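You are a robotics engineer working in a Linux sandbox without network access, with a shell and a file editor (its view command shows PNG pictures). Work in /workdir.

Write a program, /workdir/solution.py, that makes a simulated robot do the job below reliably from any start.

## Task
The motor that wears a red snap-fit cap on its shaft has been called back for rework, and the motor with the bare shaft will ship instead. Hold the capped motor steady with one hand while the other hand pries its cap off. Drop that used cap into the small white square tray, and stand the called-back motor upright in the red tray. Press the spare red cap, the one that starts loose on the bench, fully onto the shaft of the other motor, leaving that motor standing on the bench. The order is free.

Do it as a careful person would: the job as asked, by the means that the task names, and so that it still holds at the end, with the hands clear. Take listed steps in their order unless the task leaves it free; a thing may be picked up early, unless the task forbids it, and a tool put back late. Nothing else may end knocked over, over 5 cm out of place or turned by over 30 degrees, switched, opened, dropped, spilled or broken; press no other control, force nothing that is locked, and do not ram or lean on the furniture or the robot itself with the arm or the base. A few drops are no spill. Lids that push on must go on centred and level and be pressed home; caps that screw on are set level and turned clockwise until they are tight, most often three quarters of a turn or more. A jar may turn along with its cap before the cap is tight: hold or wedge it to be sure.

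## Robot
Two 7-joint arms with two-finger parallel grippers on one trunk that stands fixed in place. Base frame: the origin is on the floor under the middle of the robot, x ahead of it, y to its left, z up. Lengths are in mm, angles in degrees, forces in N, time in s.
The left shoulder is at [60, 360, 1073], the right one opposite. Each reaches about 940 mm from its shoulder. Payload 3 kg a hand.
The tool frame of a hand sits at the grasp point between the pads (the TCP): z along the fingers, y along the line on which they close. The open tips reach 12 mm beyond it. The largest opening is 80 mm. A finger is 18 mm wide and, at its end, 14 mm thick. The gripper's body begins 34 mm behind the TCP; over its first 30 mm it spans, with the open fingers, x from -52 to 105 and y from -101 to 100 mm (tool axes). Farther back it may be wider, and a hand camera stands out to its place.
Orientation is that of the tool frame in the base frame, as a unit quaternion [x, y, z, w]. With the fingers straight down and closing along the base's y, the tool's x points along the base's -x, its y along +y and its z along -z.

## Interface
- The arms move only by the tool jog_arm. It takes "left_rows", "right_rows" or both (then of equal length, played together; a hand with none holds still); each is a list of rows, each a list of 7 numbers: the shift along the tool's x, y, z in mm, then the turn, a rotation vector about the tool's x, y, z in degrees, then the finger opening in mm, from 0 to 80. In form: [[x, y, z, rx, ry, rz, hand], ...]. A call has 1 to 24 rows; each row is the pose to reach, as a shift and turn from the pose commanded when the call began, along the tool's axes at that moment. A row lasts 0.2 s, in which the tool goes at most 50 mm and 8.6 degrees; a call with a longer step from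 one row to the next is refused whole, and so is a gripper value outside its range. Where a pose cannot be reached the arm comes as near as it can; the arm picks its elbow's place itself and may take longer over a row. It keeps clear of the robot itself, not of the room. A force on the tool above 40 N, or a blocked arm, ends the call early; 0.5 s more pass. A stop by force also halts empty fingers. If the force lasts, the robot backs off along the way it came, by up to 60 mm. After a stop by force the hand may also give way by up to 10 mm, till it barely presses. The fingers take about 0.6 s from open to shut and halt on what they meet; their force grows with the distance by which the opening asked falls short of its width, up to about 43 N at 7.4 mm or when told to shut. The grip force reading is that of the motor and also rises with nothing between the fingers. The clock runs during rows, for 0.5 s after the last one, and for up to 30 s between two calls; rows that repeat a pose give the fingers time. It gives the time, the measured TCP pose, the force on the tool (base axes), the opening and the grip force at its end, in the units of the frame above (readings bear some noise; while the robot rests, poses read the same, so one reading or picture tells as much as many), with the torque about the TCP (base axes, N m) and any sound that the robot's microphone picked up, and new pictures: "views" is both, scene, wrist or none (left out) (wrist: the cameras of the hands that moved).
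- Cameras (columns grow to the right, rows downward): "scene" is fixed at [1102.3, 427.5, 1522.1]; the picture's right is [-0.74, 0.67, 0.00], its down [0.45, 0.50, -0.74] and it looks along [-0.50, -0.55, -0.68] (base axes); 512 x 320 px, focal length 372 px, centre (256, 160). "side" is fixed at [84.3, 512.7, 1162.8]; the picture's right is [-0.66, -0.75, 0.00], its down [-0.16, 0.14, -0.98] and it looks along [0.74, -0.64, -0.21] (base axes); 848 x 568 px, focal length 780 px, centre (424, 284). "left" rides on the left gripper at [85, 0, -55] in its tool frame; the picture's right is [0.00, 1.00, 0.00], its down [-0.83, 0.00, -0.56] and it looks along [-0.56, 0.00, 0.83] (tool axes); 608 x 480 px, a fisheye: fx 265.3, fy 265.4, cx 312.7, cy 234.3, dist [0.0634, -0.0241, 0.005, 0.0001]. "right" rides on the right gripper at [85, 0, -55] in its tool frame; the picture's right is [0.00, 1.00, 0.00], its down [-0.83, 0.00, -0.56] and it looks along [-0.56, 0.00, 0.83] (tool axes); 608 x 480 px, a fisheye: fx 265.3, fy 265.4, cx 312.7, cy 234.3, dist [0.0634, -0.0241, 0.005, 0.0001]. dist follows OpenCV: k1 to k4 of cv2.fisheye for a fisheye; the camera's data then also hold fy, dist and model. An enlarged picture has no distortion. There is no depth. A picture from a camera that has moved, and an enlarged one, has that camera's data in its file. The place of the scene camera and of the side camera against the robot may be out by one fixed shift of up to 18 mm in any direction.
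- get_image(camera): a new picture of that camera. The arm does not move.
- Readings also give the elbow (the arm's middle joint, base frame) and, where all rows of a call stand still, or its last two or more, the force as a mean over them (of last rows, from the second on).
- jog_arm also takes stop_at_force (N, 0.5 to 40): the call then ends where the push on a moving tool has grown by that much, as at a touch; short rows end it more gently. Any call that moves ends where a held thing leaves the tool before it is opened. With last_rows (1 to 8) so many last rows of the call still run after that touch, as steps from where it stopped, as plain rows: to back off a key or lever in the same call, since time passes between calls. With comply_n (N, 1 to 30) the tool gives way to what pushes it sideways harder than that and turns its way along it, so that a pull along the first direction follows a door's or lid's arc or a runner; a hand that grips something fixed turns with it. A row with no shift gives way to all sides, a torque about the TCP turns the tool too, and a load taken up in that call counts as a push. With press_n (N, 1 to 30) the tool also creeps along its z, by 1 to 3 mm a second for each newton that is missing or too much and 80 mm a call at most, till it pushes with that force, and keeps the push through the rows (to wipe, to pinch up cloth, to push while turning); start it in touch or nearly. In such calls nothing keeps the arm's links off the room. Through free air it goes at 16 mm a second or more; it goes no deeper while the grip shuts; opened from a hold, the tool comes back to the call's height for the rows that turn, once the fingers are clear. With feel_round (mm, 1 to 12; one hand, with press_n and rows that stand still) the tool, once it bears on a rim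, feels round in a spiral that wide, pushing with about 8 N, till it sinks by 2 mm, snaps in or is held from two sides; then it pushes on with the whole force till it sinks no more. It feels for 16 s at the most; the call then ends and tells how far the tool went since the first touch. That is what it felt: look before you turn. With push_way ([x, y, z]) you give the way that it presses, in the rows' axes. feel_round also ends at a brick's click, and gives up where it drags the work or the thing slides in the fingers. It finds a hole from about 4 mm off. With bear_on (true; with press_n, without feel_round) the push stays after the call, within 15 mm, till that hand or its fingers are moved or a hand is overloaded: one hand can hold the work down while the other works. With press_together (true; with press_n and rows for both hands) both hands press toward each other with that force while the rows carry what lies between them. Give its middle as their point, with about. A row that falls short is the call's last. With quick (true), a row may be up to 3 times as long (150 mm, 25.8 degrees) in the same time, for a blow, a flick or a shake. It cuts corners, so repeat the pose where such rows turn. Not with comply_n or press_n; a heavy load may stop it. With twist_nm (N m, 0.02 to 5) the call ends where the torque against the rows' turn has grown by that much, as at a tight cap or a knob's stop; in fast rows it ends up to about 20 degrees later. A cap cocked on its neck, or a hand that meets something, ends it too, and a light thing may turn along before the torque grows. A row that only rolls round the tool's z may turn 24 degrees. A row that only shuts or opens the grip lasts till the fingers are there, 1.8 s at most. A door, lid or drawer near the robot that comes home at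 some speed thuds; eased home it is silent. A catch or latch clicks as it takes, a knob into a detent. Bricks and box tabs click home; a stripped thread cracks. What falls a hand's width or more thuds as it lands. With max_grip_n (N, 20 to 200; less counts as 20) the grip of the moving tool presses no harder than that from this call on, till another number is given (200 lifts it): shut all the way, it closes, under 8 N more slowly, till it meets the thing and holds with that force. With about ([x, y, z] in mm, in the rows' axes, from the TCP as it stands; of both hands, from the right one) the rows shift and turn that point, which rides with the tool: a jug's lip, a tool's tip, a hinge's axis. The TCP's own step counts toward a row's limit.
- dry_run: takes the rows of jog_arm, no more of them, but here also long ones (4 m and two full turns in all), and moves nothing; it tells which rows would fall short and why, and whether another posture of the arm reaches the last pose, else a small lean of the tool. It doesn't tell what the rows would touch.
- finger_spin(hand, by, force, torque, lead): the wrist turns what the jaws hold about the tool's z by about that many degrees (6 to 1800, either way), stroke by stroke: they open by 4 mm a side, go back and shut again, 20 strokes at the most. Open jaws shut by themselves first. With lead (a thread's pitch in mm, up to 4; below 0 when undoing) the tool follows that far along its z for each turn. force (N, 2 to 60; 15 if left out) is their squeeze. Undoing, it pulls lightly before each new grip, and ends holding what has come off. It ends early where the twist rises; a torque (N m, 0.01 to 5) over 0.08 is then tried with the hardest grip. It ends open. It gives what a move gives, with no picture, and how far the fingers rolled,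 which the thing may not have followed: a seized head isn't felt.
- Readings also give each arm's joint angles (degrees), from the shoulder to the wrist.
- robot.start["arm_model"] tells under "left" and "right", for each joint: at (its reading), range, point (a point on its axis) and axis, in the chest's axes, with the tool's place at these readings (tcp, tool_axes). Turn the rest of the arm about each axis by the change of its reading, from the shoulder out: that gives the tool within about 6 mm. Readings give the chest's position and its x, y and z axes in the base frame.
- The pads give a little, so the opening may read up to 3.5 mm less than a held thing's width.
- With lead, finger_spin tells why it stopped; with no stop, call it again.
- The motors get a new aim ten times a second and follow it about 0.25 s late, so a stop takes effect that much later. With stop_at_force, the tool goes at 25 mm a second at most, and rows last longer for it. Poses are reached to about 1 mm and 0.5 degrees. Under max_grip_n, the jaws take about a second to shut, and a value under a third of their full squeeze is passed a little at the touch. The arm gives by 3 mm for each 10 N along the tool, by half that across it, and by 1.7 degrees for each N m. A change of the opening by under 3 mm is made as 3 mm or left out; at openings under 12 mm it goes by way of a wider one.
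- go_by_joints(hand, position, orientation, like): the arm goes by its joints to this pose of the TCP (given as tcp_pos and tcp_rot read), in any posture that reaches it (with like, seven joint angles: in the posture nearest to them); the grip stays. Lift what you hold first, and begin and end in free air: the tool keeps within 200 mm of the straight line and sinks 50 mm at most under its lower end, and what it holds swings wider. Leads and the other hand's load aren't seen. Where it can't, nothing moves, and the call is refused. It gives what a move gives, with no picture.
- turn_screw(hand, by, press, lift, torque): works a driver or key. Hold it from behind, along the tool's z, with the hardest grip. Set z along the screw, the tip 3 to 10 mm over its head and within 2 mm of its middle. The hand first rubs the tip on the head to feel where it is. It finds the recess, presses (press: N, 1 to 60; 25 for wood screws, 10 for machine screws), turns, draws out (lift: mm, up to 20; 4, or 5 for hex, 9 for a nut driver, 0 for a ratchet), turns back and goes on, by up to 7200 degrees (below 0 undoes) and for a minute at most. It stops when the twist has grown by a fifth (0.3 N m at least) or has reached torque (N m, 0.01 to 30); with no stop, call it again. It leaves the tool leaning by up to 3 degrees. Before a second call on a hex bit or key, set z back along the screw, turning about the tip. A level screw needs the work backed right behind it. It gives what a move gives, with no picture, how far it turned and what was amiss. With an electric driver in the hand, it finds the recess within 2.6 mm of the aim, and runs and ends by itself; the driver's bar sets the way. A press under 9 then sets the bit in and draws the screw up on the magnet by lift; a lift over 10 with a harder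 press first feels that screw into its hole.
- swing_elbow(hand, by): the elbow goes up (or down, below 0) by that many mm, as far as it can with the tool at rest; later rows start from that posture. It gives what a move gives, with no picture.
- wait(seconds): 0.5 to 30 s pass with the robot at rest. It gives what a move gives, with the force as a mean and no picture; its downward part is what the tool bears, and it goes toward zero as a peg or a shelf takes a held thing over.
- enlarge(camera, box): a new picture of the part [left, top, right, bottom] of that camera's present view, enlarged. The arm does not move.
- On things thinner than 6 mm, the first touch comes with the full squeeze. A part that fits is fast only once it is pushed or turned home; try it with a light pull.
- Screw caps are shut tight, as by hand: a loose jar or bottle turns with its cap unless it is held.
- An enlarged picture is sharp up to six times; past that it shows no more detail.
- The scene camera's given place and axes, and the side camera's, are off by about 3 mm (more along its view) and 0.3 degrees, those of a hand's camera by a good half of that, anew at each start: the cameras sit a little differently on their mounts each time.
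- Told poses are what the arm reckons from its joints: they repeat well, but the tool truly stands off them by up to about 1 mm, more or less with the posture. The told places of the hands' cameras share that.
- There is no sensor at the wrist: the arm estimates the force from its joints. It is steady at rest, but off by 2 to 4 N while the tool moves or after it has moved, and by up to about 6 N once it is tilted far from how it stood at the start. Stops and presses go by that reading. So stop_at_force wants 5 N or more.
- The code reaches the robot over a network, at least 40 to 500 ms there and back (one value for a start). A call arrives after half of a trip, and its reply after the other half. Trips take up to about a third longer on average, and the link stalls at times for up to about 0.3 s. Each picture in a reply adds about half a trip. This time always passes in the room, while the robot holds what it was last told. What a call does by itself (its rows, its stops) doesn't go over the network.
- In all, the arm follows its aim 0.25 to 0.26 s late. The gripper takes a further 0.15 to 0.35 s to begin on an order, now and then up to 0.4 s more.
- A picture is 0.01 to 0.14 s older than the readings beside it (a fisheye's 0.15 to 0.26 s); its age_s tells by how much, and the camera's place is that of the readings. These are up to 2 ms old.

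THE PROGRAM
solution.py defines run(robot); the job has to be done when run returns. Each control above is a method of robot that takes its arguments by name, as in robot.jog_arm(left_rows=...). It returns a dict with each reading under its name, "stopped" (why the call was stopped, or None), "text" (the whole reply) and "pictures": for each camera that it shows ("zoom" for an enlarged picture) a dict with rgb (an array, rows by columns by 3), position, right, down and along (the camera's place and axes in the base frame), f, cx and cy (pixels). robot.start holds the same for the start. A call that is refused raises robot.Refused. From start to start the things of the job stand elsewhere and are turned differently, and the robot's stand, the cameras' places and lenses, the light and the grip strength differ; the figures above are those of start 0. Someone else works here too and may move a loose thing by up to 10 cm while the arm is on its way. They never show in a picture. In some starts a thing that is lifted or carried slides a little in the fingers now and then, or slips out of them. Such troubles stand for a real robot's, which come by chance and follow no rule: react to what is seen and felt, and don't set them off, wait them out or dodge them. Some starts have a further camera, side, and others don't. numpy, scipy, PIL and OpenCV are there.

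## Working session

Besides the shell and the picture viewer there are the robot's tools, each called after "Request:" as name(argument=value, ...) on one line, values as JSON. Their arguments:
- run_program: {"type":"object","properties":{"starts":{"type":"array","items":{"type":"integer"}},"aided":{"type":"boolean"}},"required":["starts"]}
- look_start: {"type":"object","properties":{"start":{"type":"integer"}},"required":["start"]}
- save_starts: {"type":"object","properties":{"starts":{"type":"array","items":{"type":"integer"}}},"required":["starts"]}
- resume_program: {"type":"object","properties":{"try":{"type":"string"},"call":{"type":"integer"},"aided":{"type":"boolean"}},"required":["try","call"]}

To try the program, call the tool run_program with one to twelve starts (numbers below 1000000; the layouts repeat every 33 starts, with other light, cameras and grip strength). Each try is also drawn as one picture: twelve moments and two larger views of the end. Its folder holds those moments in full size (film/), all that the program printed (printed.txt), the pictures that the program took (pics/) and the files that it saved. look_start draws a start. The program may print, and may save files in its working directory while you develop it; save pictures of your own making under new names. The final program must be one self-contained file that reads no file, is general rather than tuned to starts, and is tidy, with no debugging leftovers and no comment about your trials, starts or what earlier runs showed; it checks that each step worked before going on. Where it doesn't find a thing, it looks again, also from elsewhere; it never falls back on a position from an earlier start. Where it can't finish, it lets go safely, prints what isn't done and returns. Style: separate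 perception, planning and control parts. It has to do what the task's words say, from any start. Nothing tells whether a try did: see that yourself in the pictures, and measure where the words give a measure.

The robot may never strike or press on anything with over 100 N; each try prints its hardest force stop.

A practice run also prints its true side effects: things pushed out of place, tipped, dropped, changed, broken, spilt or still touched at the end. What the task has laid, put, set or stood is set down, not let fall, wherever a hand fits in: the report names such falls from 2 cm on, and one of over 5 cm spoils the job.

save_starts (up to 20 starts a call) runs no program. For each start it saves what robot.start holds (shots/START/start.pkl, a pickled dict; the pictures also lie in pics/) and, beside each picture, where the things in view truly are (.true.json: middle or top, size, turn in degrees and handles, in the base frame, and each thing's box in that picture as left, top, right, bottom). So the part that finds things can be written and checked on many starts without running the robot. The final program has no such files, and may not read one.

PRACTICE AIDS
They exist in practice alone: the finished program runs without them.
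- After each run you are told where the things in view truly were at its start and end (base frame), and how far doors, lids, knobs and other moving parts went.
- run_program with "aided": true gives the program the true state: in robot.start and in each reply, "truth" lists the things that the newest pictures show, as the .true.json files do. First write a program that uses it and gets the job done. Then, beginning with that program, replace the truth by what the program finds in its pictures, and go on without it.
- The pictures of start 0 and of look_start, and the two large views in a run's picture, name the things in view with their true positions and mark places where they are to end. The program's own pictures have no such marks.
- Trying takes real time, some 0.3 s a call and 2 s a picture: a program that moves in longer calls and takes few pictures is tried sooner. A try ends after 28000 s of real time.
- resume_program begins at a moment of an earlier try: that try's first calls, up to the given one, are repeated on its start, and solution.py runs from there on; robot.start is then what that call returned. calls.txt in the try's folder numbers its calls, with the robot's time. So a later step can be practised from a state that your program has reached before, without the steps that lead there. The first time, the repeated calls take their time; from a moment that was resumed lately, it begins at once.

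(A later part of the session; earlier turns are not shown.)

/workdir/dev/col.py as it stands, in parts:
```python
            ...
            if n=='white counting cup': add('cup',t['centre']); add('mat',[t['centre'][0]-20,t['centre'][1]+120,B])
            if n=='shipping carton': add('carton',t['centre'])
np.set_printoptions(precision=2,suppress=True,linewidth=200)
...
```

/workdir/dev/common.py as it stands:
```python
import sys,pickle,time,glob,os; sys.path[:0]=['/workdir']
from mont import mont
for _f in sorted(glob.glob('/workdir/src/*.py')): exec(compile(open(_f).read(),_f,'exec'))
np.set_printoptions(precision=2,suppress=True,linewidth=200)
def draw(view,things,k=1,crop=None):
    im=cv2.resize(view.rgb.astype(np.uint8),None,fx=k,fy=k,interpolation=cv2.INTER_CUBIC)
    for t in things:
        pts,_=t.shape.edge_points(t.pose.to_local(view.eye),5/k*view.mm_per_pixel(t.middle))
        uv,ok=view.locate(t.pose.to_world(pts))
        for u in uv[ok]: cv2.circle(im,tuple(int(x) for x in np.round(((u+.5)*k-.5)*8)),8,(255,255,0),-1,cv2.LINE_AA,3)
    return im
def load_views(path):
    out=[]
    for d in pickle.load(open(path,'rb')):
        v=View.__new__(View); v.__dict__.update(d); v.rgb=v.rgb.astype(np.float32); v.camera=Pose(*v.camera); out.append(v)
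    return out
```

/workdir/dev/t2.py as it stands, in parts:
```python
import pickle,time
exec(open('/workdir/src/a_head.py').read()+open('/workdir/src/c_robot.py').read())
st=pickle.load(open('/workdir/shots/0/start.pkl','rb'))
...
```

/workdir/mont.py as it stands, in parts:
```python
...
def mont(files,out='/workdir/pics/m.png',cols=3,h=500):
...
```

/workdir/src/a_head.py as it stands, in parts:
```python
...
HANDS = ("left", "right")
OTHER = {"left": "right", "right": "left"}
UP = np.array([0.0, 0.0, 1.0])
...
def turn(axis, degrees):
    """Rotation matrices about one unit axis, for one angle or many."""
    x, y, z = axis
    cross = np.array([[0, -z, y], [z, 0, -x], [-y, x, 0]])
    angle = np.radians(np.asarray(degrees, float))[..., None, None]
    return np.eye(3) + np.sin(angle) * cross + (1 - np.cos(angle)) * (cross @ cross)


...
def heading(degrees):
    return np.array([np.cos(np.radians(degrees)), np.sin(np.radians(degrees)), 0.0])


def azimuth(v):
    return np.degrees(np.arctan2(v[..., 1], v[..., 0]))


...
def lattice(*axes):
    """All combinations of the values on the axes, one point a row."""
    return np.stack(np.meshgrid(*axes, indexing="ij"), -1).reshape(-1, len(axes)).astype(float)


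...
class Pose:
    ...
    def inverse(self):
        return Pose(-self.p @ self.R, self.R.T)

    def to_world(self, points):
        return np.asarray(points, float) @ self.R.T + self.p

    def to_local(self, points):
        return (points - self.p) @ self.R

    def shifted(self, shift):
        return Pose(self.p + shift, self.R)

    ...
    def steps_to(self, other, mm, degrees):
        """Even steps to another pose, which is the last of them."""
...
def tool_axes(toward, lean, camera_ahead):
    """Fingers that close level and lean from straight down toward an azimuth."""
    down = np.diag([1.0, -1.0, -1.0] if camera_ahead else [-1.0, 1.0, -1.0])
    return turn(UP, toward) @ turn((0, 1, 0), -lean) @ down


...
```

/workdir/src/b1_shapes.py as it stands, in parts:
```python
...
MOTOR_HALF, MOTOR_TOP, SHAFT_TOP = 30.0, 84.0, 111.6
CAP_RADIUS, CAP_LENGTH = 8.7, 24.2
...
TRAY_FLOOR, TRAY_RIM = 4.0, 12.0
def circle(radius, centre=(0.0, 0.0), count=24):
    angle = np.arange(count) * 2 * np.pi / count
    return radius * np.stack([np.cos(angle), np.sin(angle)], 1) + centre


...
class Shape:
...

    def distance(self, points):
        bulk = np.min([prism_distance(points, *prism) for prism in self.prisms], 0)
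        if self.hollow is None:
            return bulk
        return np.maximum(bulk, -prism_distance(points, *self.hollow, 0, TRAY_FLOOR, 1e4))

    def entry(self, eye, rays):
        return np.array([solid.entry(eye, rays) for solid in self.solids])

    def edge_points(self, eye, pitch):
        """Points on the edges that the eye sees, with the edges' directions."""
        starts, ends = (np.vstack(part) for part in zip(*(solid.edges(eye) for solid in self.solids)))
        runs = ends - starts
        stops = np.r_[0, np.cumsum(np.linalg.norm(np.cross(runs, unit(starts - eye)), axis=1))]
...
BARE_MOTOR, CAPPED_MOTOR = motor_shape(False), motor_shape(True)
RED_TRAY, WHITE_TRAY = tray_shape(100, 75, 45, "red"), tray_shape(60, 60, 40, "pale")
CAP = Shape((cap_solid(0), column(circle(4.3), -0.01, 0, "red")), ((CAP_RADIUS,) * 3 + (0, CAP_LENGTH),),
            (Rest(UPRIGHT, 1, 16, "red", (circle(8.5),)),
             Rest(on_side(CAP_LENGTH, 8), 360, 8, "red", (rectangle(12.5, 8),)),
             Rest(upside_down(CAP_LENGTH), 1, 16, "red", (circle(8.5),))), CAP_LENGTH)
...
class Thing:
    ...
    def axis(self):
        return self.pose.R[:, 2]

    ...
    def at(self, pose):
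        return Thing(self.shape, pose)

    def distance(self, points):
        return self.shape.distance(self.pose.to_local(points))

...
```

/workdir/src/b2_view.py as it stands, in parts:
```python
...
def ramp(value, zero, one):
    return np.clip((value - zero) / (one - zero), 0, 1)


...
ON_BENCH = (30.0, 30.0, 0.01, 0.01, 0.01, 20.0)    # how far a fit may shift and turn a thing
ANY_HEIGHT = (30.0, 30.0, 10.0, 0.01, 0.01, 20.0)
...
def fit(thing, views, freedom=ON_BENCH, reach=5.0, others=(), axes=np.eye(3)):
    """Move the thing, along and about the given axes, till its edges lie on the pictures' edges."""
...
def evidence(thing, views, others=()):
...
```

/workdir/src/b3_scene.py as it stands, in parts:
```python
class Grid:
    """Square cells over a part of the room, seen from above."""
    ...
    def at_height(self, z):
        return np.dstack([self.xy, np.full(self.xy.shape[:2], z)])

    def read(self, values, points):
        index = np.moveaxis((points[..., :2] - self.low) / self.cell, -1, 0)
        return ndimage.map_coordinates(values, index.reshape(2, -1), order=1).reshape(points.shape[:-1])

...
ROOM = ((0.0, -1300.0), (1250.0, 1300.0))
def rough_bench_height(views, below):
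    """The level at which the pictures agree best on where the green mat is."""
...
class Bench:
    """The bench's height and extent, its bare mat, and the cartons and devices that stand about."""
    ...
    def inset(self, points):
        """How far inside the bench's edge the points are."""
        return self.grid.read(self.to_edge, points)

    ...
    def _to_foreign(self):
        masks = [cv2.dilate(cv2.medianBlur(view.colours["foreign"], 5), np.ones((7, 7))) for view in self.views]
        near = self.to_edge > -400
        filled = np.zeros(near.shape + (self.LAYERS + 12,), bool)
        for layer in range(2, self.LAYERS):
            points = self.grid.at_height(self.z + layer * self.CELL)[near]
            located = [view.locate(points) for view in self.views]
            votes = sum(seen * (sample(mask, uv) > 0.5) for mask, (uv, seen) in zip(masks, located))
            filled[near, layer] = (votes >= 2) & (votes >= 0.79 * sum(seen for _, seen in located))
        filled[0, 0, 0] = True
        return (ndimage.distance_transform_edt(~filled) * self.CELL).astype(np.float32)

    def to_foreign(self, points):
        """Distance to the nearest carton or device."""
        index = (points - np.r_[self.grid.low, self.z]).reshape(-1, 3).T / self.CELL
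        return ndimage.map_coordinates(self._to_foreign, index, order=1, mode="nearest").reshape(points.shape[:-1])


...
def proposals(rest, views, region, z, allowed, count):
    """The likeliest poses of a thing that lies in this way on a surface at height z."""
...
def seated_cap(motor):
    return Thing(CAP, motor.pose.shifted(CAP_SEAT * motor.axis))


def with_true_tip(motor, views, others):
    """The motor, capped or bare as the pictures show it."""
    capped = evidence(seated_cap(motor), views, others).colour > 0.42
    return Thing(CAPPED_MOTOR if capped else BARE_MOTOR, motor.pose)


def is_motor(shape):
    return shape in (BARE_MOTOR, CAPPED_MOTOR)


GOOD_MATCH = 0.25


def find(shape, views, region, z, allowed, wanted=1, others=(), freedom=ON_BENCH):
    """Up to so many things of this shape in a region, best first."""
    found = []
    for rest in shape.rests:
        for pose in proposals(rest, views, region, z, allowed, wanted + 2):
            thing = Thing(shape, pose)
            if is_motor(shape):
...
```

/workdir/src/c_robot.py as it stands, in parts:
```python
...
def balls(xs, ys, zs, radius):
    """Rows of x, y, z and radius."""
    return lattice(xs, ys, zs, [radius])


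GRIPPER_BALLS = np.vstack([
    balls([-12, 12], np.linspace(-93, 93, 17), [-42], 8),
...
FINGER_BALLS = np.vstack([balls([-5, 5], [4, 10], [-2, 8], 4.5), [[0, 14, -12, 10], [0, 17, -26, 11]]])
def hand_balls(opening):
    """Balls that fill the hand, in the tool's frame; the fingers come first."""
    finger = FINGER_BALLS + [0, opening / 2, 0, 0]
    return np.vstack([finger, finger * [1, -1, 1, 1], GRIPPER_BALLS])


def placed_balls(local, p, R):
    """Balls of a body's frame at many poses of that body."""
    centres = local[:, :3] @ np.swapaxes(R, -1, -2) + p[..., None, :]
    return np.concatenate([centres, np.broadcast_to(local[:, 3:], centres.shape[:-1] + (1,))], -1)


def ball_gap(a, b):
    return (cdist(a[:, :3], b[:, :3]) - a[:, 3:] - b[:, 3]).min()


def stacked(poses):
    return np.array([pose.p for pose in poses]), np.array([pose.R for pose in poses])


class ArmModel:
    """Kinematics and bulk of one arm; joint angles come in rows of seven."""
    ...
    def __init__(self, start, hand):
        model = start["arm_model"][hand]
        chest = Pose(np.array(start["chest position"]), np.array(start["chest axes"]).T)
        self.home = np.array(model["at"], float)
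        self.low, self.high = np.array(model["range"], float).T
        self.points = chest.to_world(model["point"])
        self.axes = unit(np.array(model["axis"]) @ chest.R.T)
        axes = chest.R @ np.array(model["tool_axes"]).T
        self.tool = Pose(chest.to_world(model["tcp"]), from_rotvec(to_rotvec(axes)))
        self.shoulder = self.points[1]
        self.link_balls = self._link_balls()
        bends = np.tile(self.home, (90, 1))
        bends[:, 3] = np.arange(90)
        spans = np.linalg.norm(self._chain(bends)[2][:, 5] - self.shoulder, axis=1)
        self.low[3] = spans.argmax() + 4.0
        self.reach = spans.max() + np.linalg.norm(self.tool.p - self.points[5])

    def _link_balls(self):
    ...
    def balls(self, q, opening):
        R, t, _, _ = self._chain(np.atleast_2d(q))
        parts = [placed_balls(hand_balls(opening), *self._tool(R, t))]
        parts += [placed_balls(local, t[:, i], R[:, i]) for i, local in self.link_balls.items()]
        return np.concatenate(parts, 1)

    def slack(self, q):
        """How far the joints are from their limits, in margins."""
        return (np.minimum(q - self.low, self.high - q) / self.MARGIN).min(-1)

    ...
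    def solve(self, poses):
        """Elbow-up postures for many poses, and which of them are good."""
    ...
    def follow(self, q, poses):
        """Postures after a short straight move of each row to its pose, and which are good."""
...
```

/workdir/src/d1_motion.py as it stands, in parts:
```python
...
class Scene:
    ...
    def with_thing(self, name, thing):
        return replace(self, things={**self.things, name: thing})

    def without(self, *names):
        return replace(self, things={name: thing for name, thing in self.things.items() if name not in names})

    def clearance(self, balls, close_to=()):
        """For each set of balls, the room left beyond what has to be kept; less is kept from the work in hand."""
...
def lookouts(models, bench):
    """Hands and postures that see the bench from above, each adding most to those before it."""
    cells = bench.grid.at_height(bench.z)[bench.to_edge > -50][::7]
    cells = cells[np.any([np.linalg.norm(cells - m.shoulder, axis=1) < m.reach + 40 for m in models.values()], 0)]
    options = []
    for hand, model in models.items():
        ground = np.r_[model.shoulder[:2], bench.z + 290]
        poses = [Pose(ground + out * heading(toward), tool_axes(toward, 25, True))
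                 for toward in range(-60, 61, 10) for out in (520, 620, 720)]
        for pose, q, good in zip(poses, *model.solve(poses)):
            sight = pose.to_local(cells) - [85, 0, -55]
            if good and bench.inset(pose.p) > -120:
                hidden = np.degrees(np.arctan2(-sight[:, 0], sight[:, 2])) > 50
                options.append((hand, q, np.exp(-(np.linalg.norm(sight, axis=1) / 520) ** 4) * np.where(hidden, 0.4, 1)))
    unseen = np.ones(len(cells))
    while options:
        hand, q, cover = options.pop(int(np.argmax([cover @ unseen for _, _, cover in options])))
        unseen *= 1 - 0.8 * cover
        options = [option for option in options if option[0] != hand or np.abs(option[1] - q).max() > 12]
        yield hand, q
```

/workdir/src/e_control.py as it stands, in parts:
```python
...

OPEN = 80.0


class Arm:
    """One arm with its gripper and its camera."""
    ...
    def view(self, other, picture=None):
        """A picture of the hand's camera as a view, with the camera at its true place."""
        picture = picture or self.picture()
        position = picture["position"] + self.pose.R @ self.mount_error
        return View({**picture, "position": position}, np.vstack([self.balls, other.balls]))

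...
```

```bash
cd /workdir && python - <<'E'
p='src/b3_scene.py'; s=open(p).read()
s=s[:s.index('GOOD_MATCH = 0.25')]
open(p,'w').write(s)
E
cat > src/b4_stock.py <<'E'
GOOD_MATCH, SURE_MATCH = 0.25, 0.45
SHAPES = {"tray": RED_TRAY, "rework": CAPPED_MOTOR, "shipping": BARE_MOTOR, "cup": WHITE_TRAY, "spare": CAP, "used": CAP}
LOOKALIKES = (("tray",), ("rework", "shipping"), ("cup",), ("spare", "used"))
WEARER = {"used": "rework", "spare": "shipping"}


def find(shape, views, region, levels, allowed, others, freedom):
    """The things of this shape that lie in a region on one of these levels, best first."""
    found = []
    for z, rest in itertools.product(levels, shape.rests):
        for pose in proposals(rest, views, region, z, allowed, 4):
            thing = fit(with_true_tip(Thing(shape, pose), views, others), views, freedom, others=others)
            if all(other.distance(thing.middle) > 3 for other in others):
                found.append((evidence(thing, views, others).score * (1.0 if thing.upright else 0.9), thing))
    chosen = []
    for score, thing in sorted(found, key=lambda match: -match[0]):
        if score > GOOD_MATCH and all(other.distance(thing.middle) > 0.6 * shape.prisms[0][0] for other in chosen):
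            chosen.append(thing)
    return chosen


def all_but(things, name):
    return [thing for other, thing in things.items() if other != name]


def is_worn(name, things):
    return WEARER.get(name) in things and things[WEARER[name]].shape is CAPPED_MOTOR


def unaccounted(things):
    return [name for name in SHAPES if name not in things and not is_worn(name, things)]


def name_things(names, found, known):
    """Tell lookalikes apart by where they were last, or at first sight by their shape."""
    def misfit(name, thing):
        if name in known:
            return np.sqrt(np.linalg.norm(thing.middle - known[name].middle))
        return 0.0 if thing.shape is SHAPES[name] else np.inf

    found = found[:len(names)]
    order = min(itertools.permutations(names, len(found)), key=lambda order: sum(map(misfit, order, found)))
    return {name: thing for name, thing in zip(order, found) if misfit(name, thing) < np.inf}


def take_stock(views, bench, known, within_reach):
    """The things that views of the whole bench show, by name."""
    things = {}
    for name, thing in known.items():
        others = all_but(known, name)
        thing = fit(with_true_tip(thing, views, others), views, ANY_HEIGHT, others=others)
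        if evidence(thing, views, others).score > SURE_MATCH:
            things[name] = thing

    def allowed(foot):
        if foot[2] > bench.z + MOTOR_HALF:
            return any(is_motor(thing.shape) and thing.distance(foot) < 6 for thing in things.values())
        return bench.inset(foot) > -40 and within_reach(foot)

    cells = bench.grid.xy[bench.to_edge > -110]
    for names in LOOKALIKES:
        missing = [name for name in unaccounted(things) if name in names]
        if missing:
            shape = SHAPES[missing[0]]
            levels = (bench.z, bench.z + MOTOR_TOP) if shape is CAP and known else (bench.z,)
            found = find(shape, views, (cells.min(0), cells.max(0)), levels, allowed, list(things.values()), ANY_HEIGHT)
            things.update(name_things(missing, found, known))
    return things


def track(name, view, things, bench):
    """A known thing as one view shows it, at its place or near it; None if it does not show."""
    thing, others = things[name], all_but(things, name)
    here = fit(thing, [view], others=others)
    if evidence(here, [view], others).score > SURE_MATCH and not here.is_off(thing):
        return here
    region = (thing.middle[:2] - 240, thing.middle[:2] + 240)
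    found = find(thing.shape, [view], region, (bench.z,),
                 lambda foot: np.linalg.norm(foot[:2] - thing.middle[:2]) < 130, others, ON_BENCH)
    scored = [(evidence(match, [view], others).score - 0.1 * (match is not here), match) for match in [here] + found[:1]]
    score, best = max(scored, key=lambda match: match[0])
    return thing.at(best.pose) if score > GOOD_MATCH else None


def in_plain_sight(name, view, things):
    sight = view.eye - things[name].middle
    steep_enough = np.hypot(*sight[:2]) < min(120 + 1.5 * sight[2], 450)
    return steep_enough and evidence(things[name], [view], all_but(things, name)).seen > 0.6


E
python - <<'E'
p='/workdir/src/b3_scene.py'; s=open(p).read()
a=s.index('def with_true_tip')
s=s[:a]+'''def is_motor(shape):
    return shape in (BARE_MOTOR, CAPPED_MOTOR)


def with_true_tip(thing, views, others):
    """A motor capped or bare, as the pictures show it; any other thing as it is."""
    if not is_motor(thing.shape):
        return thing
    capped = evidence(seated_cap(thing), views, others).colour > 0.42
    return Thing(CAPPED_MOTOR if capped else BARE_MOTOR, thing.pose)


'''
open(p,'w').write(s)
p='/workdir/src/b1_shapes.py'; s=open(p).read()
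s=s.replace('''    def distance(self, points):
        return self.shape.distance(self.pose.to_local(points))
''','''    def distance(self, points):
        return self.shape.distance(self.pose.to_local(points))

    def twins(self):
        """The poses about its own axis in which it looks the same."""
        step = max(self.shape.rests[0].symmetry, 15)
        return [Pose(self.pose.p, self.pose.R @ swing) for swing in turn(UP, np.arange(0, 360, step))]

    def is_off(self, earlier):
        """Whether it has moved by more than the cameras' errors explain."""
        turned = min(twin.gap(earlier.pose)[1] for twin in self.twins())
        return np.linalg.norm(self.middle - earlier.middle) > 7 or turned > 10
''')
open(p,'w').write(s)
E
cat > src/d2_plans.py <<'E'
OPEN = 80.0
PAD_AHEAD = 3.0      # from the TCP to the middle of the pads
LIFT = 28.0          # straight up from any work; enough to clear a cap of its shaft


@dataclass(frozen=True, eq=False)
class Station:
    """A hand at its work on a thing, with its way in and out."""
    hand: str
    pose: Pose
    grip: Pose               # the tool in the thing's frame
    opening: float
    near: Pose               # from here the hand takes its last look
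    far: Pose                # here it swings in
    joints: np.ndarray
    far_joints: np.ndarray
    sweep: np.ndarray        # the arm's balls along that way, first those at the work
    cost: float


@dataclass(frozen=True, eq=False)
class Goal:
    """Poses in which a carried thing may end, with their costs, and the thing that takes it."""
    spots: list
    host: str = None


def grips(shape):
    """Ways to hold a thing across its y axis, with their costs."""
    if shape is CAP:
        pads = ((0, 16.5, 0.0), (0, 19, 2.0), (0, 8, 3.0), (3, 14, 2.0), (6, 14, 3.0))
    else:
        pads = ((4, 73, 0.3), (8, 67, 0.0), (13, 55, 1.0))
    for lean, camera_ahead in itertools.product(np.arange(0, 181, 7.5), (True, False)):
        axes = tool_axes(0, lean, camera_ahead)
        for back, height, cost in pads:
            yield Pose(np.array([-back, 0, height]) - PAD_AHEAD * axes[:, 2], axes), cost


def pressing_cost(grip):
    """A cap is aimed best with the camera nearly over it."""
    camera = grip.to_world(CAMERA_PLACE) - grip.p
    return abs(np.degrees(np.arctan2(camera[0], camera[2])) - 18) / 10


def at_pose(thing):
    return Goal([(twin, 0.0) for twin in thing.twins()])


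def on_shaft(scene):
    return replace(at_pose(seated_cap(scene.things["shipping"])), host="shipping")


def in_tray(scene):
    tray, spots = scene.things["tray"], []
    for x, y, yaw in lattice(np.linspace(-48, 48, 5), np.linspace(-22, 22, 5), np.arange(0, 360, 15)):
        spot = Pose(np.array([x, y, TRAY_FLOOR]), turn(UP, yaw))
        to_wall = (tray.shape.hollow - np.abs(spot.to_world(BARE_MOTOR.balls[:, :3])[:, :2])).min()
        if to_wall > 8:
            spots.append((tray.pose @ spot, 40 / to_wall + np.hypot(x, y) / 40))
    return Goal(spots, "tray")


def in_cup(scene):
    cup, spots = scene.things["cup"], []
    inward = -heading(azimuth(cup.middle))
    tilts = turn((0, 1, 0), np.arange(-30, 181, 15))
    for shift, fall, yaw in lattice([0, 25], [4, 16, 30], np.arange(0, 360, 20)):
        middle = cup.pose.p + shift * inward + (20 + fall) * UP
        spots += [(Pose(middle - R[:, 2] * CAP_LENGTH / 2, R), shift / 20 + fall / 8 + 1 - R[2, 2])
                  for R in turn(UP, yaw) @ tilts]
    return Goal(spots, "cup")


def cheapest_first(stations):
    return sorted(stations, key=lambda station: station.cost)


class Planner:
    """Chooses hands, grips and ways; each plan is None where there is none."""

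    def __init__(self, models):
        self.models = models

    def within_reach(self, point):
        return any(np.linalg.norm(point - model.shoulder) < model.reach + 100 for model in self.models.values())

    def _stations(self, hand, scene, options, shape, close_to):
        """Of options of a thing's pose, a grip and a cost, those that the hand can take up and leave."""
        model, opening = self.models[hand], 34.0 if shape is CAP else OPEN
        options = [(spot @ grip, grip, cost) for spot, grip, cost in options]
        options = [option for option in options if model.may_reach(option[0])]
        if options:
            hands = placed_balls(hand_balls(opening), *stacked([pose for pose, _, _ in options]))
            options = list(itertools.compress(options, scene.clearance(hands, close_to) > 0))
        if not options:
            return []
        joints, good = model.solve([pose for pose, _, _ in options])
        options, joints, stations = list(itertools.compress(options, good)), joints[good], []
        for backward in (1.0, 0.0):
            if not options:
                break
            poses = [pose for pose, _, _ in options]
            ways = [(1 - backward) * UP - backward * pose.R[:, 2] for pose in poses]
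            stages = [[pose.shifted(mm * way) for pose, way in zip(poses, ways)] for mm in (18, 38, 60)]
            stages += [[pose.shifted(mm * (UP - 0.3 * heading(azimuth(pose.p - model.shoulder)))) for pose in stages[2]]
                       for mm in (35, 90)]
            q, good, sweeps = joints, np.ones(len(poses), bool), [model.balls(joints, opening)]
            for stage in [[pose.shifted(LIFT * UP) for pose in poses]] + stages:
                q, met = model.follow(q, stage)
                good &= met
                sweeps.append(model.balls(q, opening))
            sweeps = np.stack(sweeps, 1)
            good &= scene.clearance(sweeps, close_to).min(1) > 0
            room = scene.without(*close_to).clearance(sweeps[:, :, 2 * len(FINGER_BALLS):]).min(1)
            strain = 12 / (np.maximum(room, 0) + 4) + 3 / model.slack(joints)
            stations += [Station(hand, pose, grip, opening, stages[2][i], stages[4][i], joints[i], q[i], sweeps[i],
                                 cost + strain[i]) for i, (pose, grip, cost) in enumerate(options) if good[i]]
            options, joints = list(itertools.compress(options, ~good)), joints[~good]
        return cheapest_first(stations)

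    def grasps(self, hand, scene, thing, name, extra_cost=lambda grip: 0.0):
        """Stations that grip a thing, which is the named one or a part of it."""
        options = [(twin, grip, cost + extra_cost(grip))
                   for twin, (grip, cost) in itertools.product(thing.twins(), grips(thing.shape))
                   if abs(twin.R[2, 1]) < 0.2]
        return self._stations(hand, scene, options, thing.shape, (name,))

    def placings(self, hand, scene, shape, grip, goal):
        return self._stations(hand, scene, [(spot, grip, cost) for spot, cost in goal.spots], shape, (goal.host,))

    def _carry_path(self, hand, scene, load, joints, start, end):
        """A low way from over the start to over the end, so that a thing that slips does not fall far."""
        model, paths = self.models[hand], []
        line = [start] + start.steps_to(end, 12, 4)
        p, R = stacked(line)
        share = np.linspace(0, 1, len(line))
        aside = np.cross(UP, end.p - start.p) * (4 * share * (1 - share))[:, None]
        levels = scene.bench.z + np.arange(10, 300, 12.0)
        for bow in (0, -0.2, 0.2, -0.4, 0.4):
            points = (p + bow * aside) * [1, 1, 0]
            margins = 10 * ramp(cdist(points, points[[0, -1]]).min(1), 5, 40)
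            sets = placed_balls(load, points[:, None] + levels[:, None] * UP, R[:, None])
            blocked = scene.clearance(sets, tuple(scene.things)) < margins[:, None]
            floor = (np.where(blocked, levels + 12, levels[0])).max(1)
            floor[[0, -1]] = start.p[2], end.p[2]
            points[:, 2] = 16 + (ndimage.maximum_filter(floor, 3) - 1.2 * cdist(points, points)).max(1)
            beyond_edge = ramp(scene.bench.inset(points), 50, 0).mean()
            cost = points[:, 2].mean() + 100 * abs(bow) + 500 * beyond_edge
            if not blocked[:, -1].any():
                paths.append((cost, [Pose(*pose) for pose in zip(points, R)]))
        for _, path in sorted(paths, key=lambda option: option[0]):
            postures = model.trace(joints, path)
            if postures is not None and scene.clearance(model.balls(postures, 0.0), tuple(scene.things)).min() > -1:
                return path
        return None

    def delivery(self, scene, shape, placings, joints, start):
        """The best of the placings to which a held thing can be carried, and the way there."""
        def effort(station):
            return station.cost + np.abs(station.joints - joints).max() / 60

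        for station in sorted(placings, key=effort)[:4]:
            held = station.grip.inverse()
            load = np.vstack([hand_balls(2 * shape.prisms[0][1]), placed_balls(shape.balls, held.p, held.R)])
            path = self._carry_path(station.hand, scene, load, joints, start, station.pose)
            onward = [station.pose, station.near, station.far]
            if path and self.models[station.hand].trace(joints, path + onward) is not None:
                return station, path
        return None

    def transfer(self, scene, name, goal):
        """A grasp from which the thing can be carried to its goal."""
        thing, rest = scene.things[name], scene.without(name)
        extra_cost = pressing_cost if goal.host == "shipping" else lambda grip: 0.0
        grasps = cheapest_first(sum((self.grasps(hand, scene, thing, name, extra_cost) for hand in HANDS), []))
        placings = {}
        for grasp in grasps:
            if (grasp.hand, grasp.grip) not in placings and sum(map(bool, placings.values())) < 6:
                placings[grasp.hand, grasp.grip] = self.placings(grasp.hand, rest, thing.shape, grasp.grip, goal)
        grasps = [grasp for grasp in grasps if placings.get((grasp.hand, grasp.grip))]
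        for grasp in sorted(grasps, key=lambda grasp: grasp.cost + placings[grasp.hand, grasp.grip][0].cost)[:10]:
            if self.delivery(rest, thing.shape, placings[grasp.hand, grasp.grip], grasp.joints, grasp.pose):
                return grasp
        return None

    def pry(self, scene, least_gap=10.0):
        """A station that holds the called-back motor, and one for the other hand on its cap."""
        motor, best, lowest = scene.things["rework"], None, np.inf
        for hand in HANDS if motor.upright else ():
            holds = self.grasps(OTHER[hand], scene, motor, "rework")
            pulls = self.grasps(hand, scene, seated_cap(motor), "rework") if holds else []
            model = self.models[hand]
            relay = 6.0 * (np.linalg.norm(scene.things["cup"].middle - model.shoulder) > model.reach)
            for hold, pull in itertools.product(holds, pulls):
                cost = hold.cost + pull.cost + relay
                if cost + 3 < lowest and ball_gap(hold.sweep[0], pull.sweep[0]) > max(least_gap, 90 / (lowest - cost)):
                    gap = ball_gap(np.vstack(hold.sweep), np.vstack(pull.sweep))
                    if gap > least_gap and cost + 90 / min(gap, 30) < lowest:
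                        best, lowest = (hold, pull), cost + 90 / min(gap, 30)
        return best

    def sites(self, scene, origin):
        """Free spots of bare mat, those first that are roomy, near the origin and handy for both hands."""
        bench = scene.bench
        roomy = ndimage.distance_transform_edt(bench.bare) * bench.CELL > 45
        points = bench.grid.at_height(bench.z)[roomy & (bench.to_edge > 65)]
        probes = points + 30 * UP
        room = np.min([bench.to_foreign(probes)] + [thing.distance(probes) for thing in scene.things.values()], 0)
        cost = np.linalg.norm(points - origin, axis=1) / 200 + np.maximum(150 - room, 0) / 30
        for model in self.models.values():
            cost += np.maximum(np.linalg.norm(points - model.shoulder, axis=1) - 0.8 * model.reach, 0) / 30
        cost[room < 60] = np.inf
        while np.isfinite(cost).any():
            site = points[cost.argmin()]
            cost[np.linalg.norm(points - site, axis=1) < 55] = np.inf
            yield site

    def stopovers(self, scene, name, thing):
        """The thing as it could be set down on the way: upright, or on its side if it stands on its head."""
        rest = thing.shape.rests[int(thing.axis[2] < -0.9)]
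        yaws = np.arange(0, rest.symmetry, 30)
        for site in itertools.islice(self.sites(scene.without(name), thing.middle), 8):
            for yaw in yaws:
                yield thing.at(Pose(site, turn(UP, azimuth(site) + yaw)) @ rest.pose)


E
python - <<'E'
p='/workdir/src/c_robot.py'; s=open(p).read()
s=s.replace('''GRIPPER_BALLS = np.vstack([''','''CAMERA_PLACE = np.array([85.0, 0.0, -55.0])
GRIPPER_BALLS = np.vstack([''')
s=s.replace('''        self.reach = spans.max() + np.linalg.norm(self.tool.p - self.points[5])
''','''        self.span = spans.max()
        self.wrist = self.tool.to_local(self.points[5])
        self.reach = self.span + np.linalg.norm(self.wrist)
''')
s=s.replace('''    def slack(self, q):''','''    def may_reach(self, pose):
        """A quick first test: the fingers point downward and not back, and the wrist is within the arm's span."""
        x, y, z = pose.to_local(self.shoulder)
        to_wrist = np.hypot(np.hypot(x, y) - np.hypot(*self.wrist[:2]), z - self.wrist[2])
        return pose.R[2, 2] < -0.1 and to_wrist < self.span

    def slack(self, q):''')
s=s.rstrip('\n')+'''

    def trace(self, q, poses):
        """The postures along a path, or None if the arm cannot follow it."""
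        postures = [np.atleast_2d(q)]
        for pose in poses:
            q, met = self.follow(postures[-1], [pose])
            if not met[0]:
                return None
            postures.append(q)
        return np.vstack(postures[1:])


'''
open(p,'w').write(s)
p='/workdir/src/d1_motion.py'; s=open(p).read()
s=s.replace("pose.to_local(cells) - [85, 0, -55]","pose.to_local(cells) - CAMERA_PLACE")
open(p,'w').write(s)
p='/workdir/src/e_control.py'; s=open(p).read()
s=s.replace("OPEN = 80.0\n\n\n","")
open(p,'w').write(s)
E
cat > dev/t11.py <<'E'
exec(open('/workdir/dev/common.py').read())
def desc(st):
    if st is None: return 'NONE'
    z=st.pose.R[:,2]; return f"{st.hand[0]} az{azimuth(z):.0f} lean{np.degrees(np.arccos(-z[2])):.0f} {'A' if st.pose.R[2,0]>0 else 'B'} h{(st.grip.p+3*st.grip.R[:,2])[2]:.0f} c{st.cost:.1f}"
def setup(s):
    V=load_views(glob.glob(f'/workdir/runs/*_start{s}/views.pkl')[-1]); st=pickle.load(open(f'/workdir/shots/{s}/start.pkl','rb'))
    pl=Planner({h:ArmModel(st,h) for h in HANDS}); b=Bench(V,rough_bench_height(V,1080)); th=take_stock(V,b,{},pl.within_reach)
    return pl,Scene(Bench(V,np.median([t.pose.p[2] for t in th.values()])),th)
if __name__=='__main__':
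  for s in map(int,sys.argv[1:]):
    pl,sc=setup(s); print('start',s,unaccounted(sc.things))
    t=time.time(); print('  spare',desc(pl.transfer(sc,'spare',on_shaft(sc))),round(time.time()-t,1))
    sc=sc.without('spare')
    t=time.time(); pr=pl.pry(sc); print('  pry',pr and [desc(x) for x in pr],pr and round(ball_gap(np.vstack(pr[0].sweep),np.vstack(pr[1].sweep))),round(time.time()-t,1))
    if not pr:
        for n,m in enumerate(pl.stopovers(sc,'rework',sc.things['rework'])):
            s2=sc.with_thing('rework',m); pr=pl.pry(s2,15); g=pr and pl.transfer(sc,'rework',at_pose(m))
            if g: print('  stopover',n,m.pose.p,desc(g),[desc(x) for x in pr],round(time.time()-t,1)); sc=s2; break
        else: print('  NO STOPOVER'); continue
    sc=sc.with_thing('rework',Thing(BARE_MOTOR,sc.things['rework'].pose)); t=time.time(); p=pr[1]
    d=pl.delivery(sc,CAP,pl.placings(p.hand,sc,CAP,p.grip,in_cup(sc)),p.joints,p.near.shifted(LIFT*UP)); print('  cup',d and (desc(d[0]),round(d[0].pose.p[2]-sc.bench.z)),round(time.time()-t,1))
    t=time.time(); print('  tray',desc(pl.transfer(sc,'rework',in_tray(sc))),round(time.time()-t,1))
E
export OMP_NUM_THREADS=1 OPENBLAS_NUM_THREADS=1; (timeout 550 python dev/t11.py 0 4 5 7 8 17 > /tmp/a.txt 2>&1 & timeout 550 python dev/t11.py 18 20 21 27 30 32 > /tmp/b.txt 2>&1; wait); cat /tmp/a.txt /tmp/b.txt
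```

```text
start 0 []
  spare r az46 lean53 A h16 c4.2 1.0
  pry None None 0.1
  stopover 2 [680.  -70.  797.8] l az-20 lean30 A h67 c1.6 ['r az54 lean52 B h55 c4.2', 'l az-126 lean30 B h14 c3.8'] 17.2
  cup None 0.0
  tray l az54 lean38 A h67 c0.7 0.7
start 4 []
  spare l az-87 lean37 A h16 c1.2 1.0
  pry None None 0.2
  NO STOPOVER
start 5 []
  spare r az62 lean53 A h16 c3.6 0.9
  pry ['r az99 lean83 A h67 c1.9', 'l az-126 lean30 B h16 c0.6'] 12 5.2
  cup None 0.0
  tray l az99 lean23 A h67 c0.7 0.6
start 7 []
  spare NONE 0.6
  pry ['l az-54 lean67 A h55 c2.2', 'r az96 lean60 A h16 c1.0'] 15 7.1
  cup ('r az80 lean30 A h16 c1.7', 29) 0.4
  tray l az-54 lean30 B h67 c0.5 0.7
start 8 []
  spare r az76 lean38 A h16 c1.4 1.1
  pry ['l az-44 lean52 B h55 c5.5', 'r az121 lean83 A h14 c5.3'] 12 6.9
  cup ('r az-120 lean52 A h14 c5.2', 56) 0.4
  tray l az136 lean30 A h67 c0.6 0.8
start 17 []
  spare l az117 lean37 A h16 c0.9 1.9
  pry None None 0.1
  NO STOPOVER
start 18 []
  spare r az113 lean38 A h16 c1.1 1.4
  pry ['r az64 lean45 A h55 c1.9', 'l az-86 lean75 B h14 c5.0'] 10 1.2
  cup None 0.0
  tray r az154 lean23 A h67 c0.5 1.4
start 20 []
  spare r az77 lean38 A h16 c1.3 1.1
  pry None None 0.8
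  stopover 4 [640.   -40.   799.02] l az63 lean53 A h55 c1.9 ['l az-64 lean52 B h55 c4.1', 'r az116 lean52 B h14 c4.1'] 35.8
  cup ('r az-160 lean38 B h14 c4.6', 41) 0.3
  tray l az-64 lean30 B h67 c0.6 0.6
start 21 []
  spare l az123 lean37 A h16 c0.9 1.4
  pry None None 0.2
  NO STOPOVER
start 27 []
  spare NONE 0.6
  pry ['r az56 lean52 B h55 c3.7', 'l az-124 lean45 A h16 c0.7'] 12 4.3
  cup None 0.0
  tray l az56 lean30 A h67 c0.5 0.7
start 30 []
  spare r az58 lean37 A h16 c1.7 1.2
  pry None None 2.2
  stopover 0 [670.  180.  800.8] r az13 lean30 B h67 c0.7 ['l az-75 lean82 A h55 c3.2', 'r az60 lean45 B h16 c0.7'] 6.5
  cup None 0.1
  tray r az15 lean30 B h67 c0.5 0.9
start 32 []
  spare r az17 lean38 A h16 c4.8 0.7
  pry None None 0.1
  stopover 2 [ 720.   -130.    804.06] l az82 lean30 A h67 c0.8 ['l az-40 lean52 B h55 c4.2', 'r az140 lean30 A h14 c3.8'] 18.1
  cup ('r az-60 lean30 B h14 c2.7', 32) 0.2
  tray r az-40 lean30 A h67 c0.5 0.8
```

```bash
cd /workdir && cat > dev/cache.py <<'E'
exec(open('/workdir/dev/t11.py').read().split("if __name__")[0])
SH=[BARE_MOTOR,CAPPED_MOTOR,RED_TRAY,WHITE_TRAY,CAP]
_setup=setup
def setup(s):
    f=f'/tmp/scene{s}.pkl'
    if not os.path.exists(f):
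        pl,sc=_setup(s); sc.bench._to_foreign
        pickle.dump(({k:v for k,v in sc.bench.__dict__.items() if k not in('views','grid')},{n:(SH.index(t.shape),t.pose.p,t.pose.R) for n,t in sc.things.items()}),open(f,'wb'))
    d,th=pickle.load(open(f,'rb')); b=Bench.__new__(Bench); b.__dict__.update(d); b.grid=Grid(*ROOM,b.CELL)
    st=pickle.load(open(f'/workdir/shots/{s}/start.pkl','rb'))
    return Planner({h:ArmModel(st,h) for h in HANDS}),Scene(b,{n:Thing(SH[i],Pose(p,R)) for n,(i,p,R) in th.items()})
E
cat > dev/t12.py <<'E'
exec(open('/workdir/dev/cache.py').read())
out=[]
for s in (0,4,5,7,8,17,18,20,21,27,30,32):
    pl,sc=setup(s); b=sc.bench
    H=(b._to_foreign==0)*np.arange(b._to_foreign.shape[2]); H=H.max(2)
    im=np.dstack([H*10,b.bare*90+H*4,(b.to_edge>0)*90]).astype(np.uint8).copy()
    for t in sc.things.values(): im[t.distance(b.grid.at_height(b.z+15))<3]=255
    for i,p in enumerate(itertools.islice(pl.sites(sc.without('rework','spare'),sc.things['rework'].middle),8)): im[tuple(((p[:2]-b.grid.low)/10).astype(int))]=(255,0,255)
    im=cv2.resize(im[:,20:-20],None,fx=2,fy=2,interpolation=0)
    for m in pl.models.values(): cv2.circle(im,(int((m.shoulder[1]+1100)/5),12),int(900/5),(0,255,255))
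    out.append(im)
    if s in(7,27):
        for h in HANDS:
            G=pl.grasps(h,sc,sc.things['spare'],'spare'); print(s,h,[desc(g) for g in G[:5]],[len(pl.placings(h,sc.without('spare'),CAP,g.grip,on_shaft(sc))) for g in G[:5]])
            P=[t@g for t in sc.things['spare'].twins() for g,c in grips(CAP) if c==0]; m=pl.models[h]; ok=m.solve(P)[1]; mr=np.array([m.may_reach(p) for p in P]); print(mr.sum(),ok.sum(),(mr&ok).sum(),m.wrist,m.span)
mont(out,cols=3,h=250)
E
python dev/t12.py
```

```text
7 left [] []
78 42 42 [  85.51   20.76 -207.  ] 719.3916601240622
7 right [] []
84 55 55 [  80.68  -34.94 -207.  ] 719.3727503008485
27 left [] []
42 17 17 [  87.94    4.61 -206.98] 719.3941842071417
27 right [] []
68 31 31 [  83.03  -29.19 -207.03] 719.4139955873178
```

View /workdir/pics/m.png

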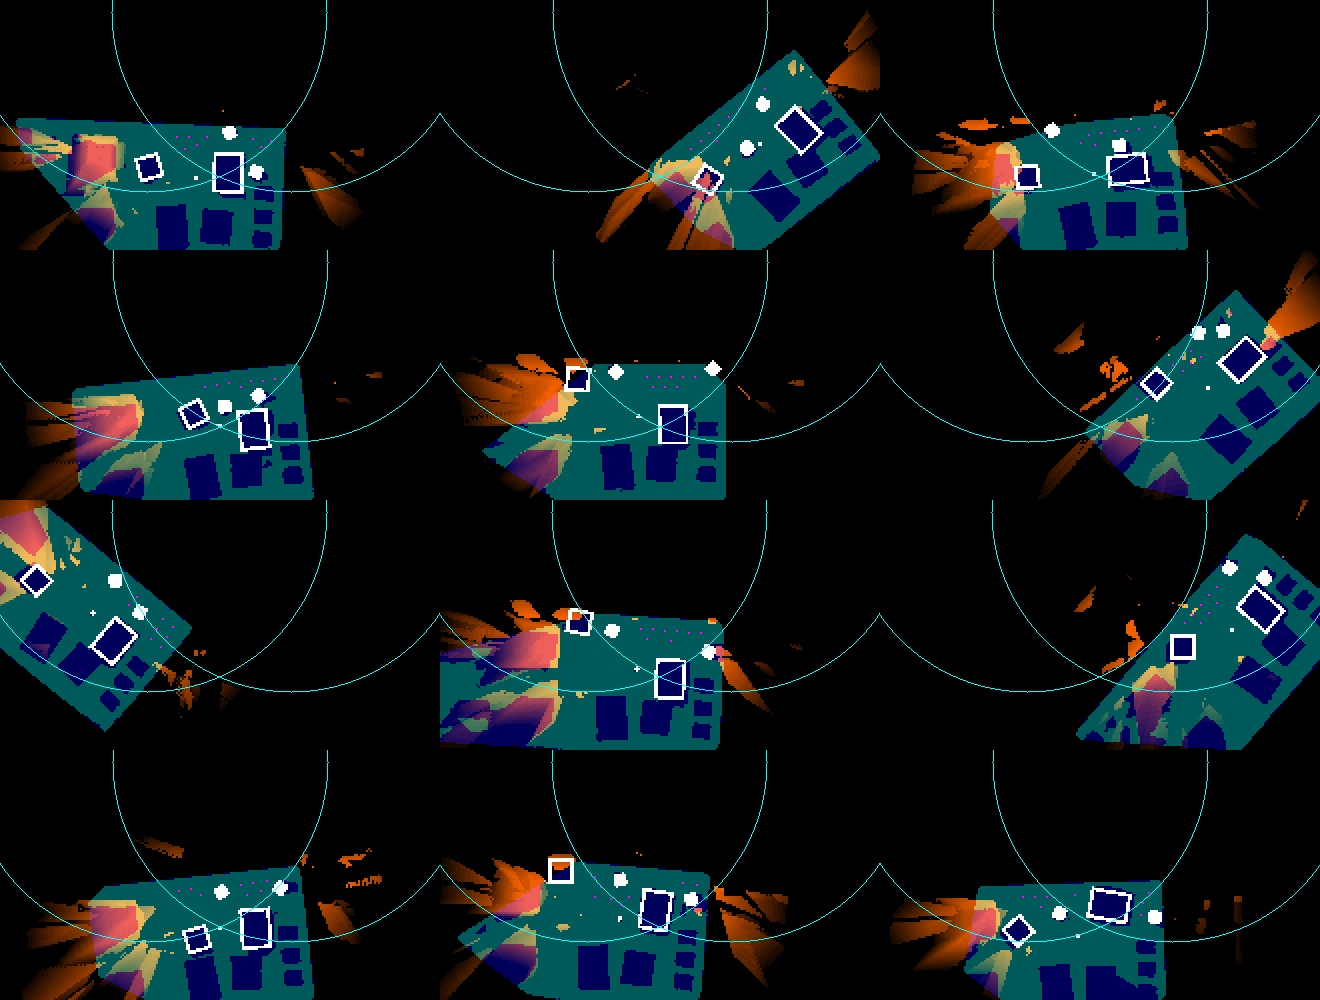

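```bash
cd /workdir && python - <<'E'
p='src/b3_scene.py'; s=open(p).read()
s=s.replace('''        filled[0, 0, 0] = True
''','''        feet = ndimage.binary_opening(filled[..., 2:6].all(-1) & ~self.bare)
        overhang = ndimage.distance_transform_edt(~feet) * self.CELL
        flaps = 10 + 70 * ramp(np.arange(filled.shape[2]) * self.CELL, 110, 160)
        filled &= overhang[..., None] <= flaps
        filled[0, 0, 0] = True
''')
open(p,'w').write(s)
p='dev/t12.py'; s=open(p).read()
s=s.replace("print(mr.sum(),ok.sum(),(mr&ok).sum(),m.wrist,m.span)","""P=list(itertools.compress(P,ok)); B=placed_balls(hand_balls(34),*stacked(P)); c=sc.clearance(B,('spare',))
            for i in np.argsort(-c)[:4]: z=P[i].R[:,2]; print('   az',round(azimuth(z)),'lean',round(np.degrees(np.arccos(-z[2]))),P[i].R[2,0]>0,c[i].round(1),{n:float((t.distance(B[i,:,:3])-B[i,:,3]).min().round()) for n,t in sc.things.items()})""")
open(p,'w').write(s)
E
rm /tmp/scene*.pkl; python dev/t12.py
```

```text
7 left [] []
   az -44 lean 38 False -26.0 {'tray': -7.0, 'shipping': -21.0, 'rework': 74.0, 'cup': 16.0, 'spare': 8.0}
   az -29 lean 38 True -27.6 {'tray': -7.0, 'shipping': -23.0, 'rework': 86.0, 'cup': -0.0, 'spare': 8.0}
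   az -29 lean 38 False -27.8 {'tray': -7.0, 'shipping': -23.0, 'rework': 86.0, 'cup': -0.0, 'spare': 8.0}
   az 1 lean 45 True -32.0 {'tray': -9.0, 'shipping': -27.0, 'rework': 85.0, 'cup': -7.0, 'spare': 8.0}
7 right [] []
   az 16 lean 30 False -16.5 {'tray': 3.0, 'shipping': -11.0, 'rework': 101.0, 'cup': 3.0, 'spare': 8.0}
   az 16 lean 30 True -16.5 {'tray': 3.0, 'shipping': -11.0, 'rework': 101.0, 'cup': 3.0, 'spare': 8.0}
   az 31 lean 30 True -25.1 {'tray': 16.0, 'shipping': -20.0, 'rework': 110.0, 'cup': -1.0, 'spare': 8.0}
   az 31 lean 30 False -25.1 {'tray': 16.0, 'shipping': -20.0, 'rework': 110.0, 'cup': -2.0, 'spare': 8.0}
27 left [] []
   az -32 lean 45 True -5.5 {'tray': -0.0, 'shipping': 13.0, 'rework': 157.0, 'cup': 35.0, 'spare': 8.0}
   az -17 lean 45 True -8.1 {'tray': -3.0, 'shipping': 13.0, 'rework': 185.0, 'cup': 26.0, 'spare': 8.0}
   az -17 lean 53 True -10.8 {'tray': -6.0, 'shipping': -6.0, 'rework': 171.0, 'cup': 29.0, 'spare': 8.0}
   az -47 lean 60 True -13.7 {'tray': -9.0, 'shipping': 1.0, 'rework': 75.0, 'cup': 40.0, 'spare': 8.0}
27 right [] []
   az 13 lean 45 True -2.9 {'tray': 12.0, 'shipping': 13.0, 'rework': 205.0, 'cup': 2.0, 'spare': 8.0}
   az -2 lean 45 True -3.8 {'tray': 1.0, 'shipping': 2.0, 'rework': 195.0, 'cup': 13.0, 'spare': 8.0}
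   az 13 lean 38 True -4.0 {'tray': 12.0, 'shipping': 28.0, 'rework': 208.0, 'cup': 1.0, 'spare': 8.0}
   az 13 lean 38 False -5.8 {'tray': 12.0, 'shipping': 18.0, 'rework': 208.0, 'cup': 1.0, 'spare': 8.0}
```

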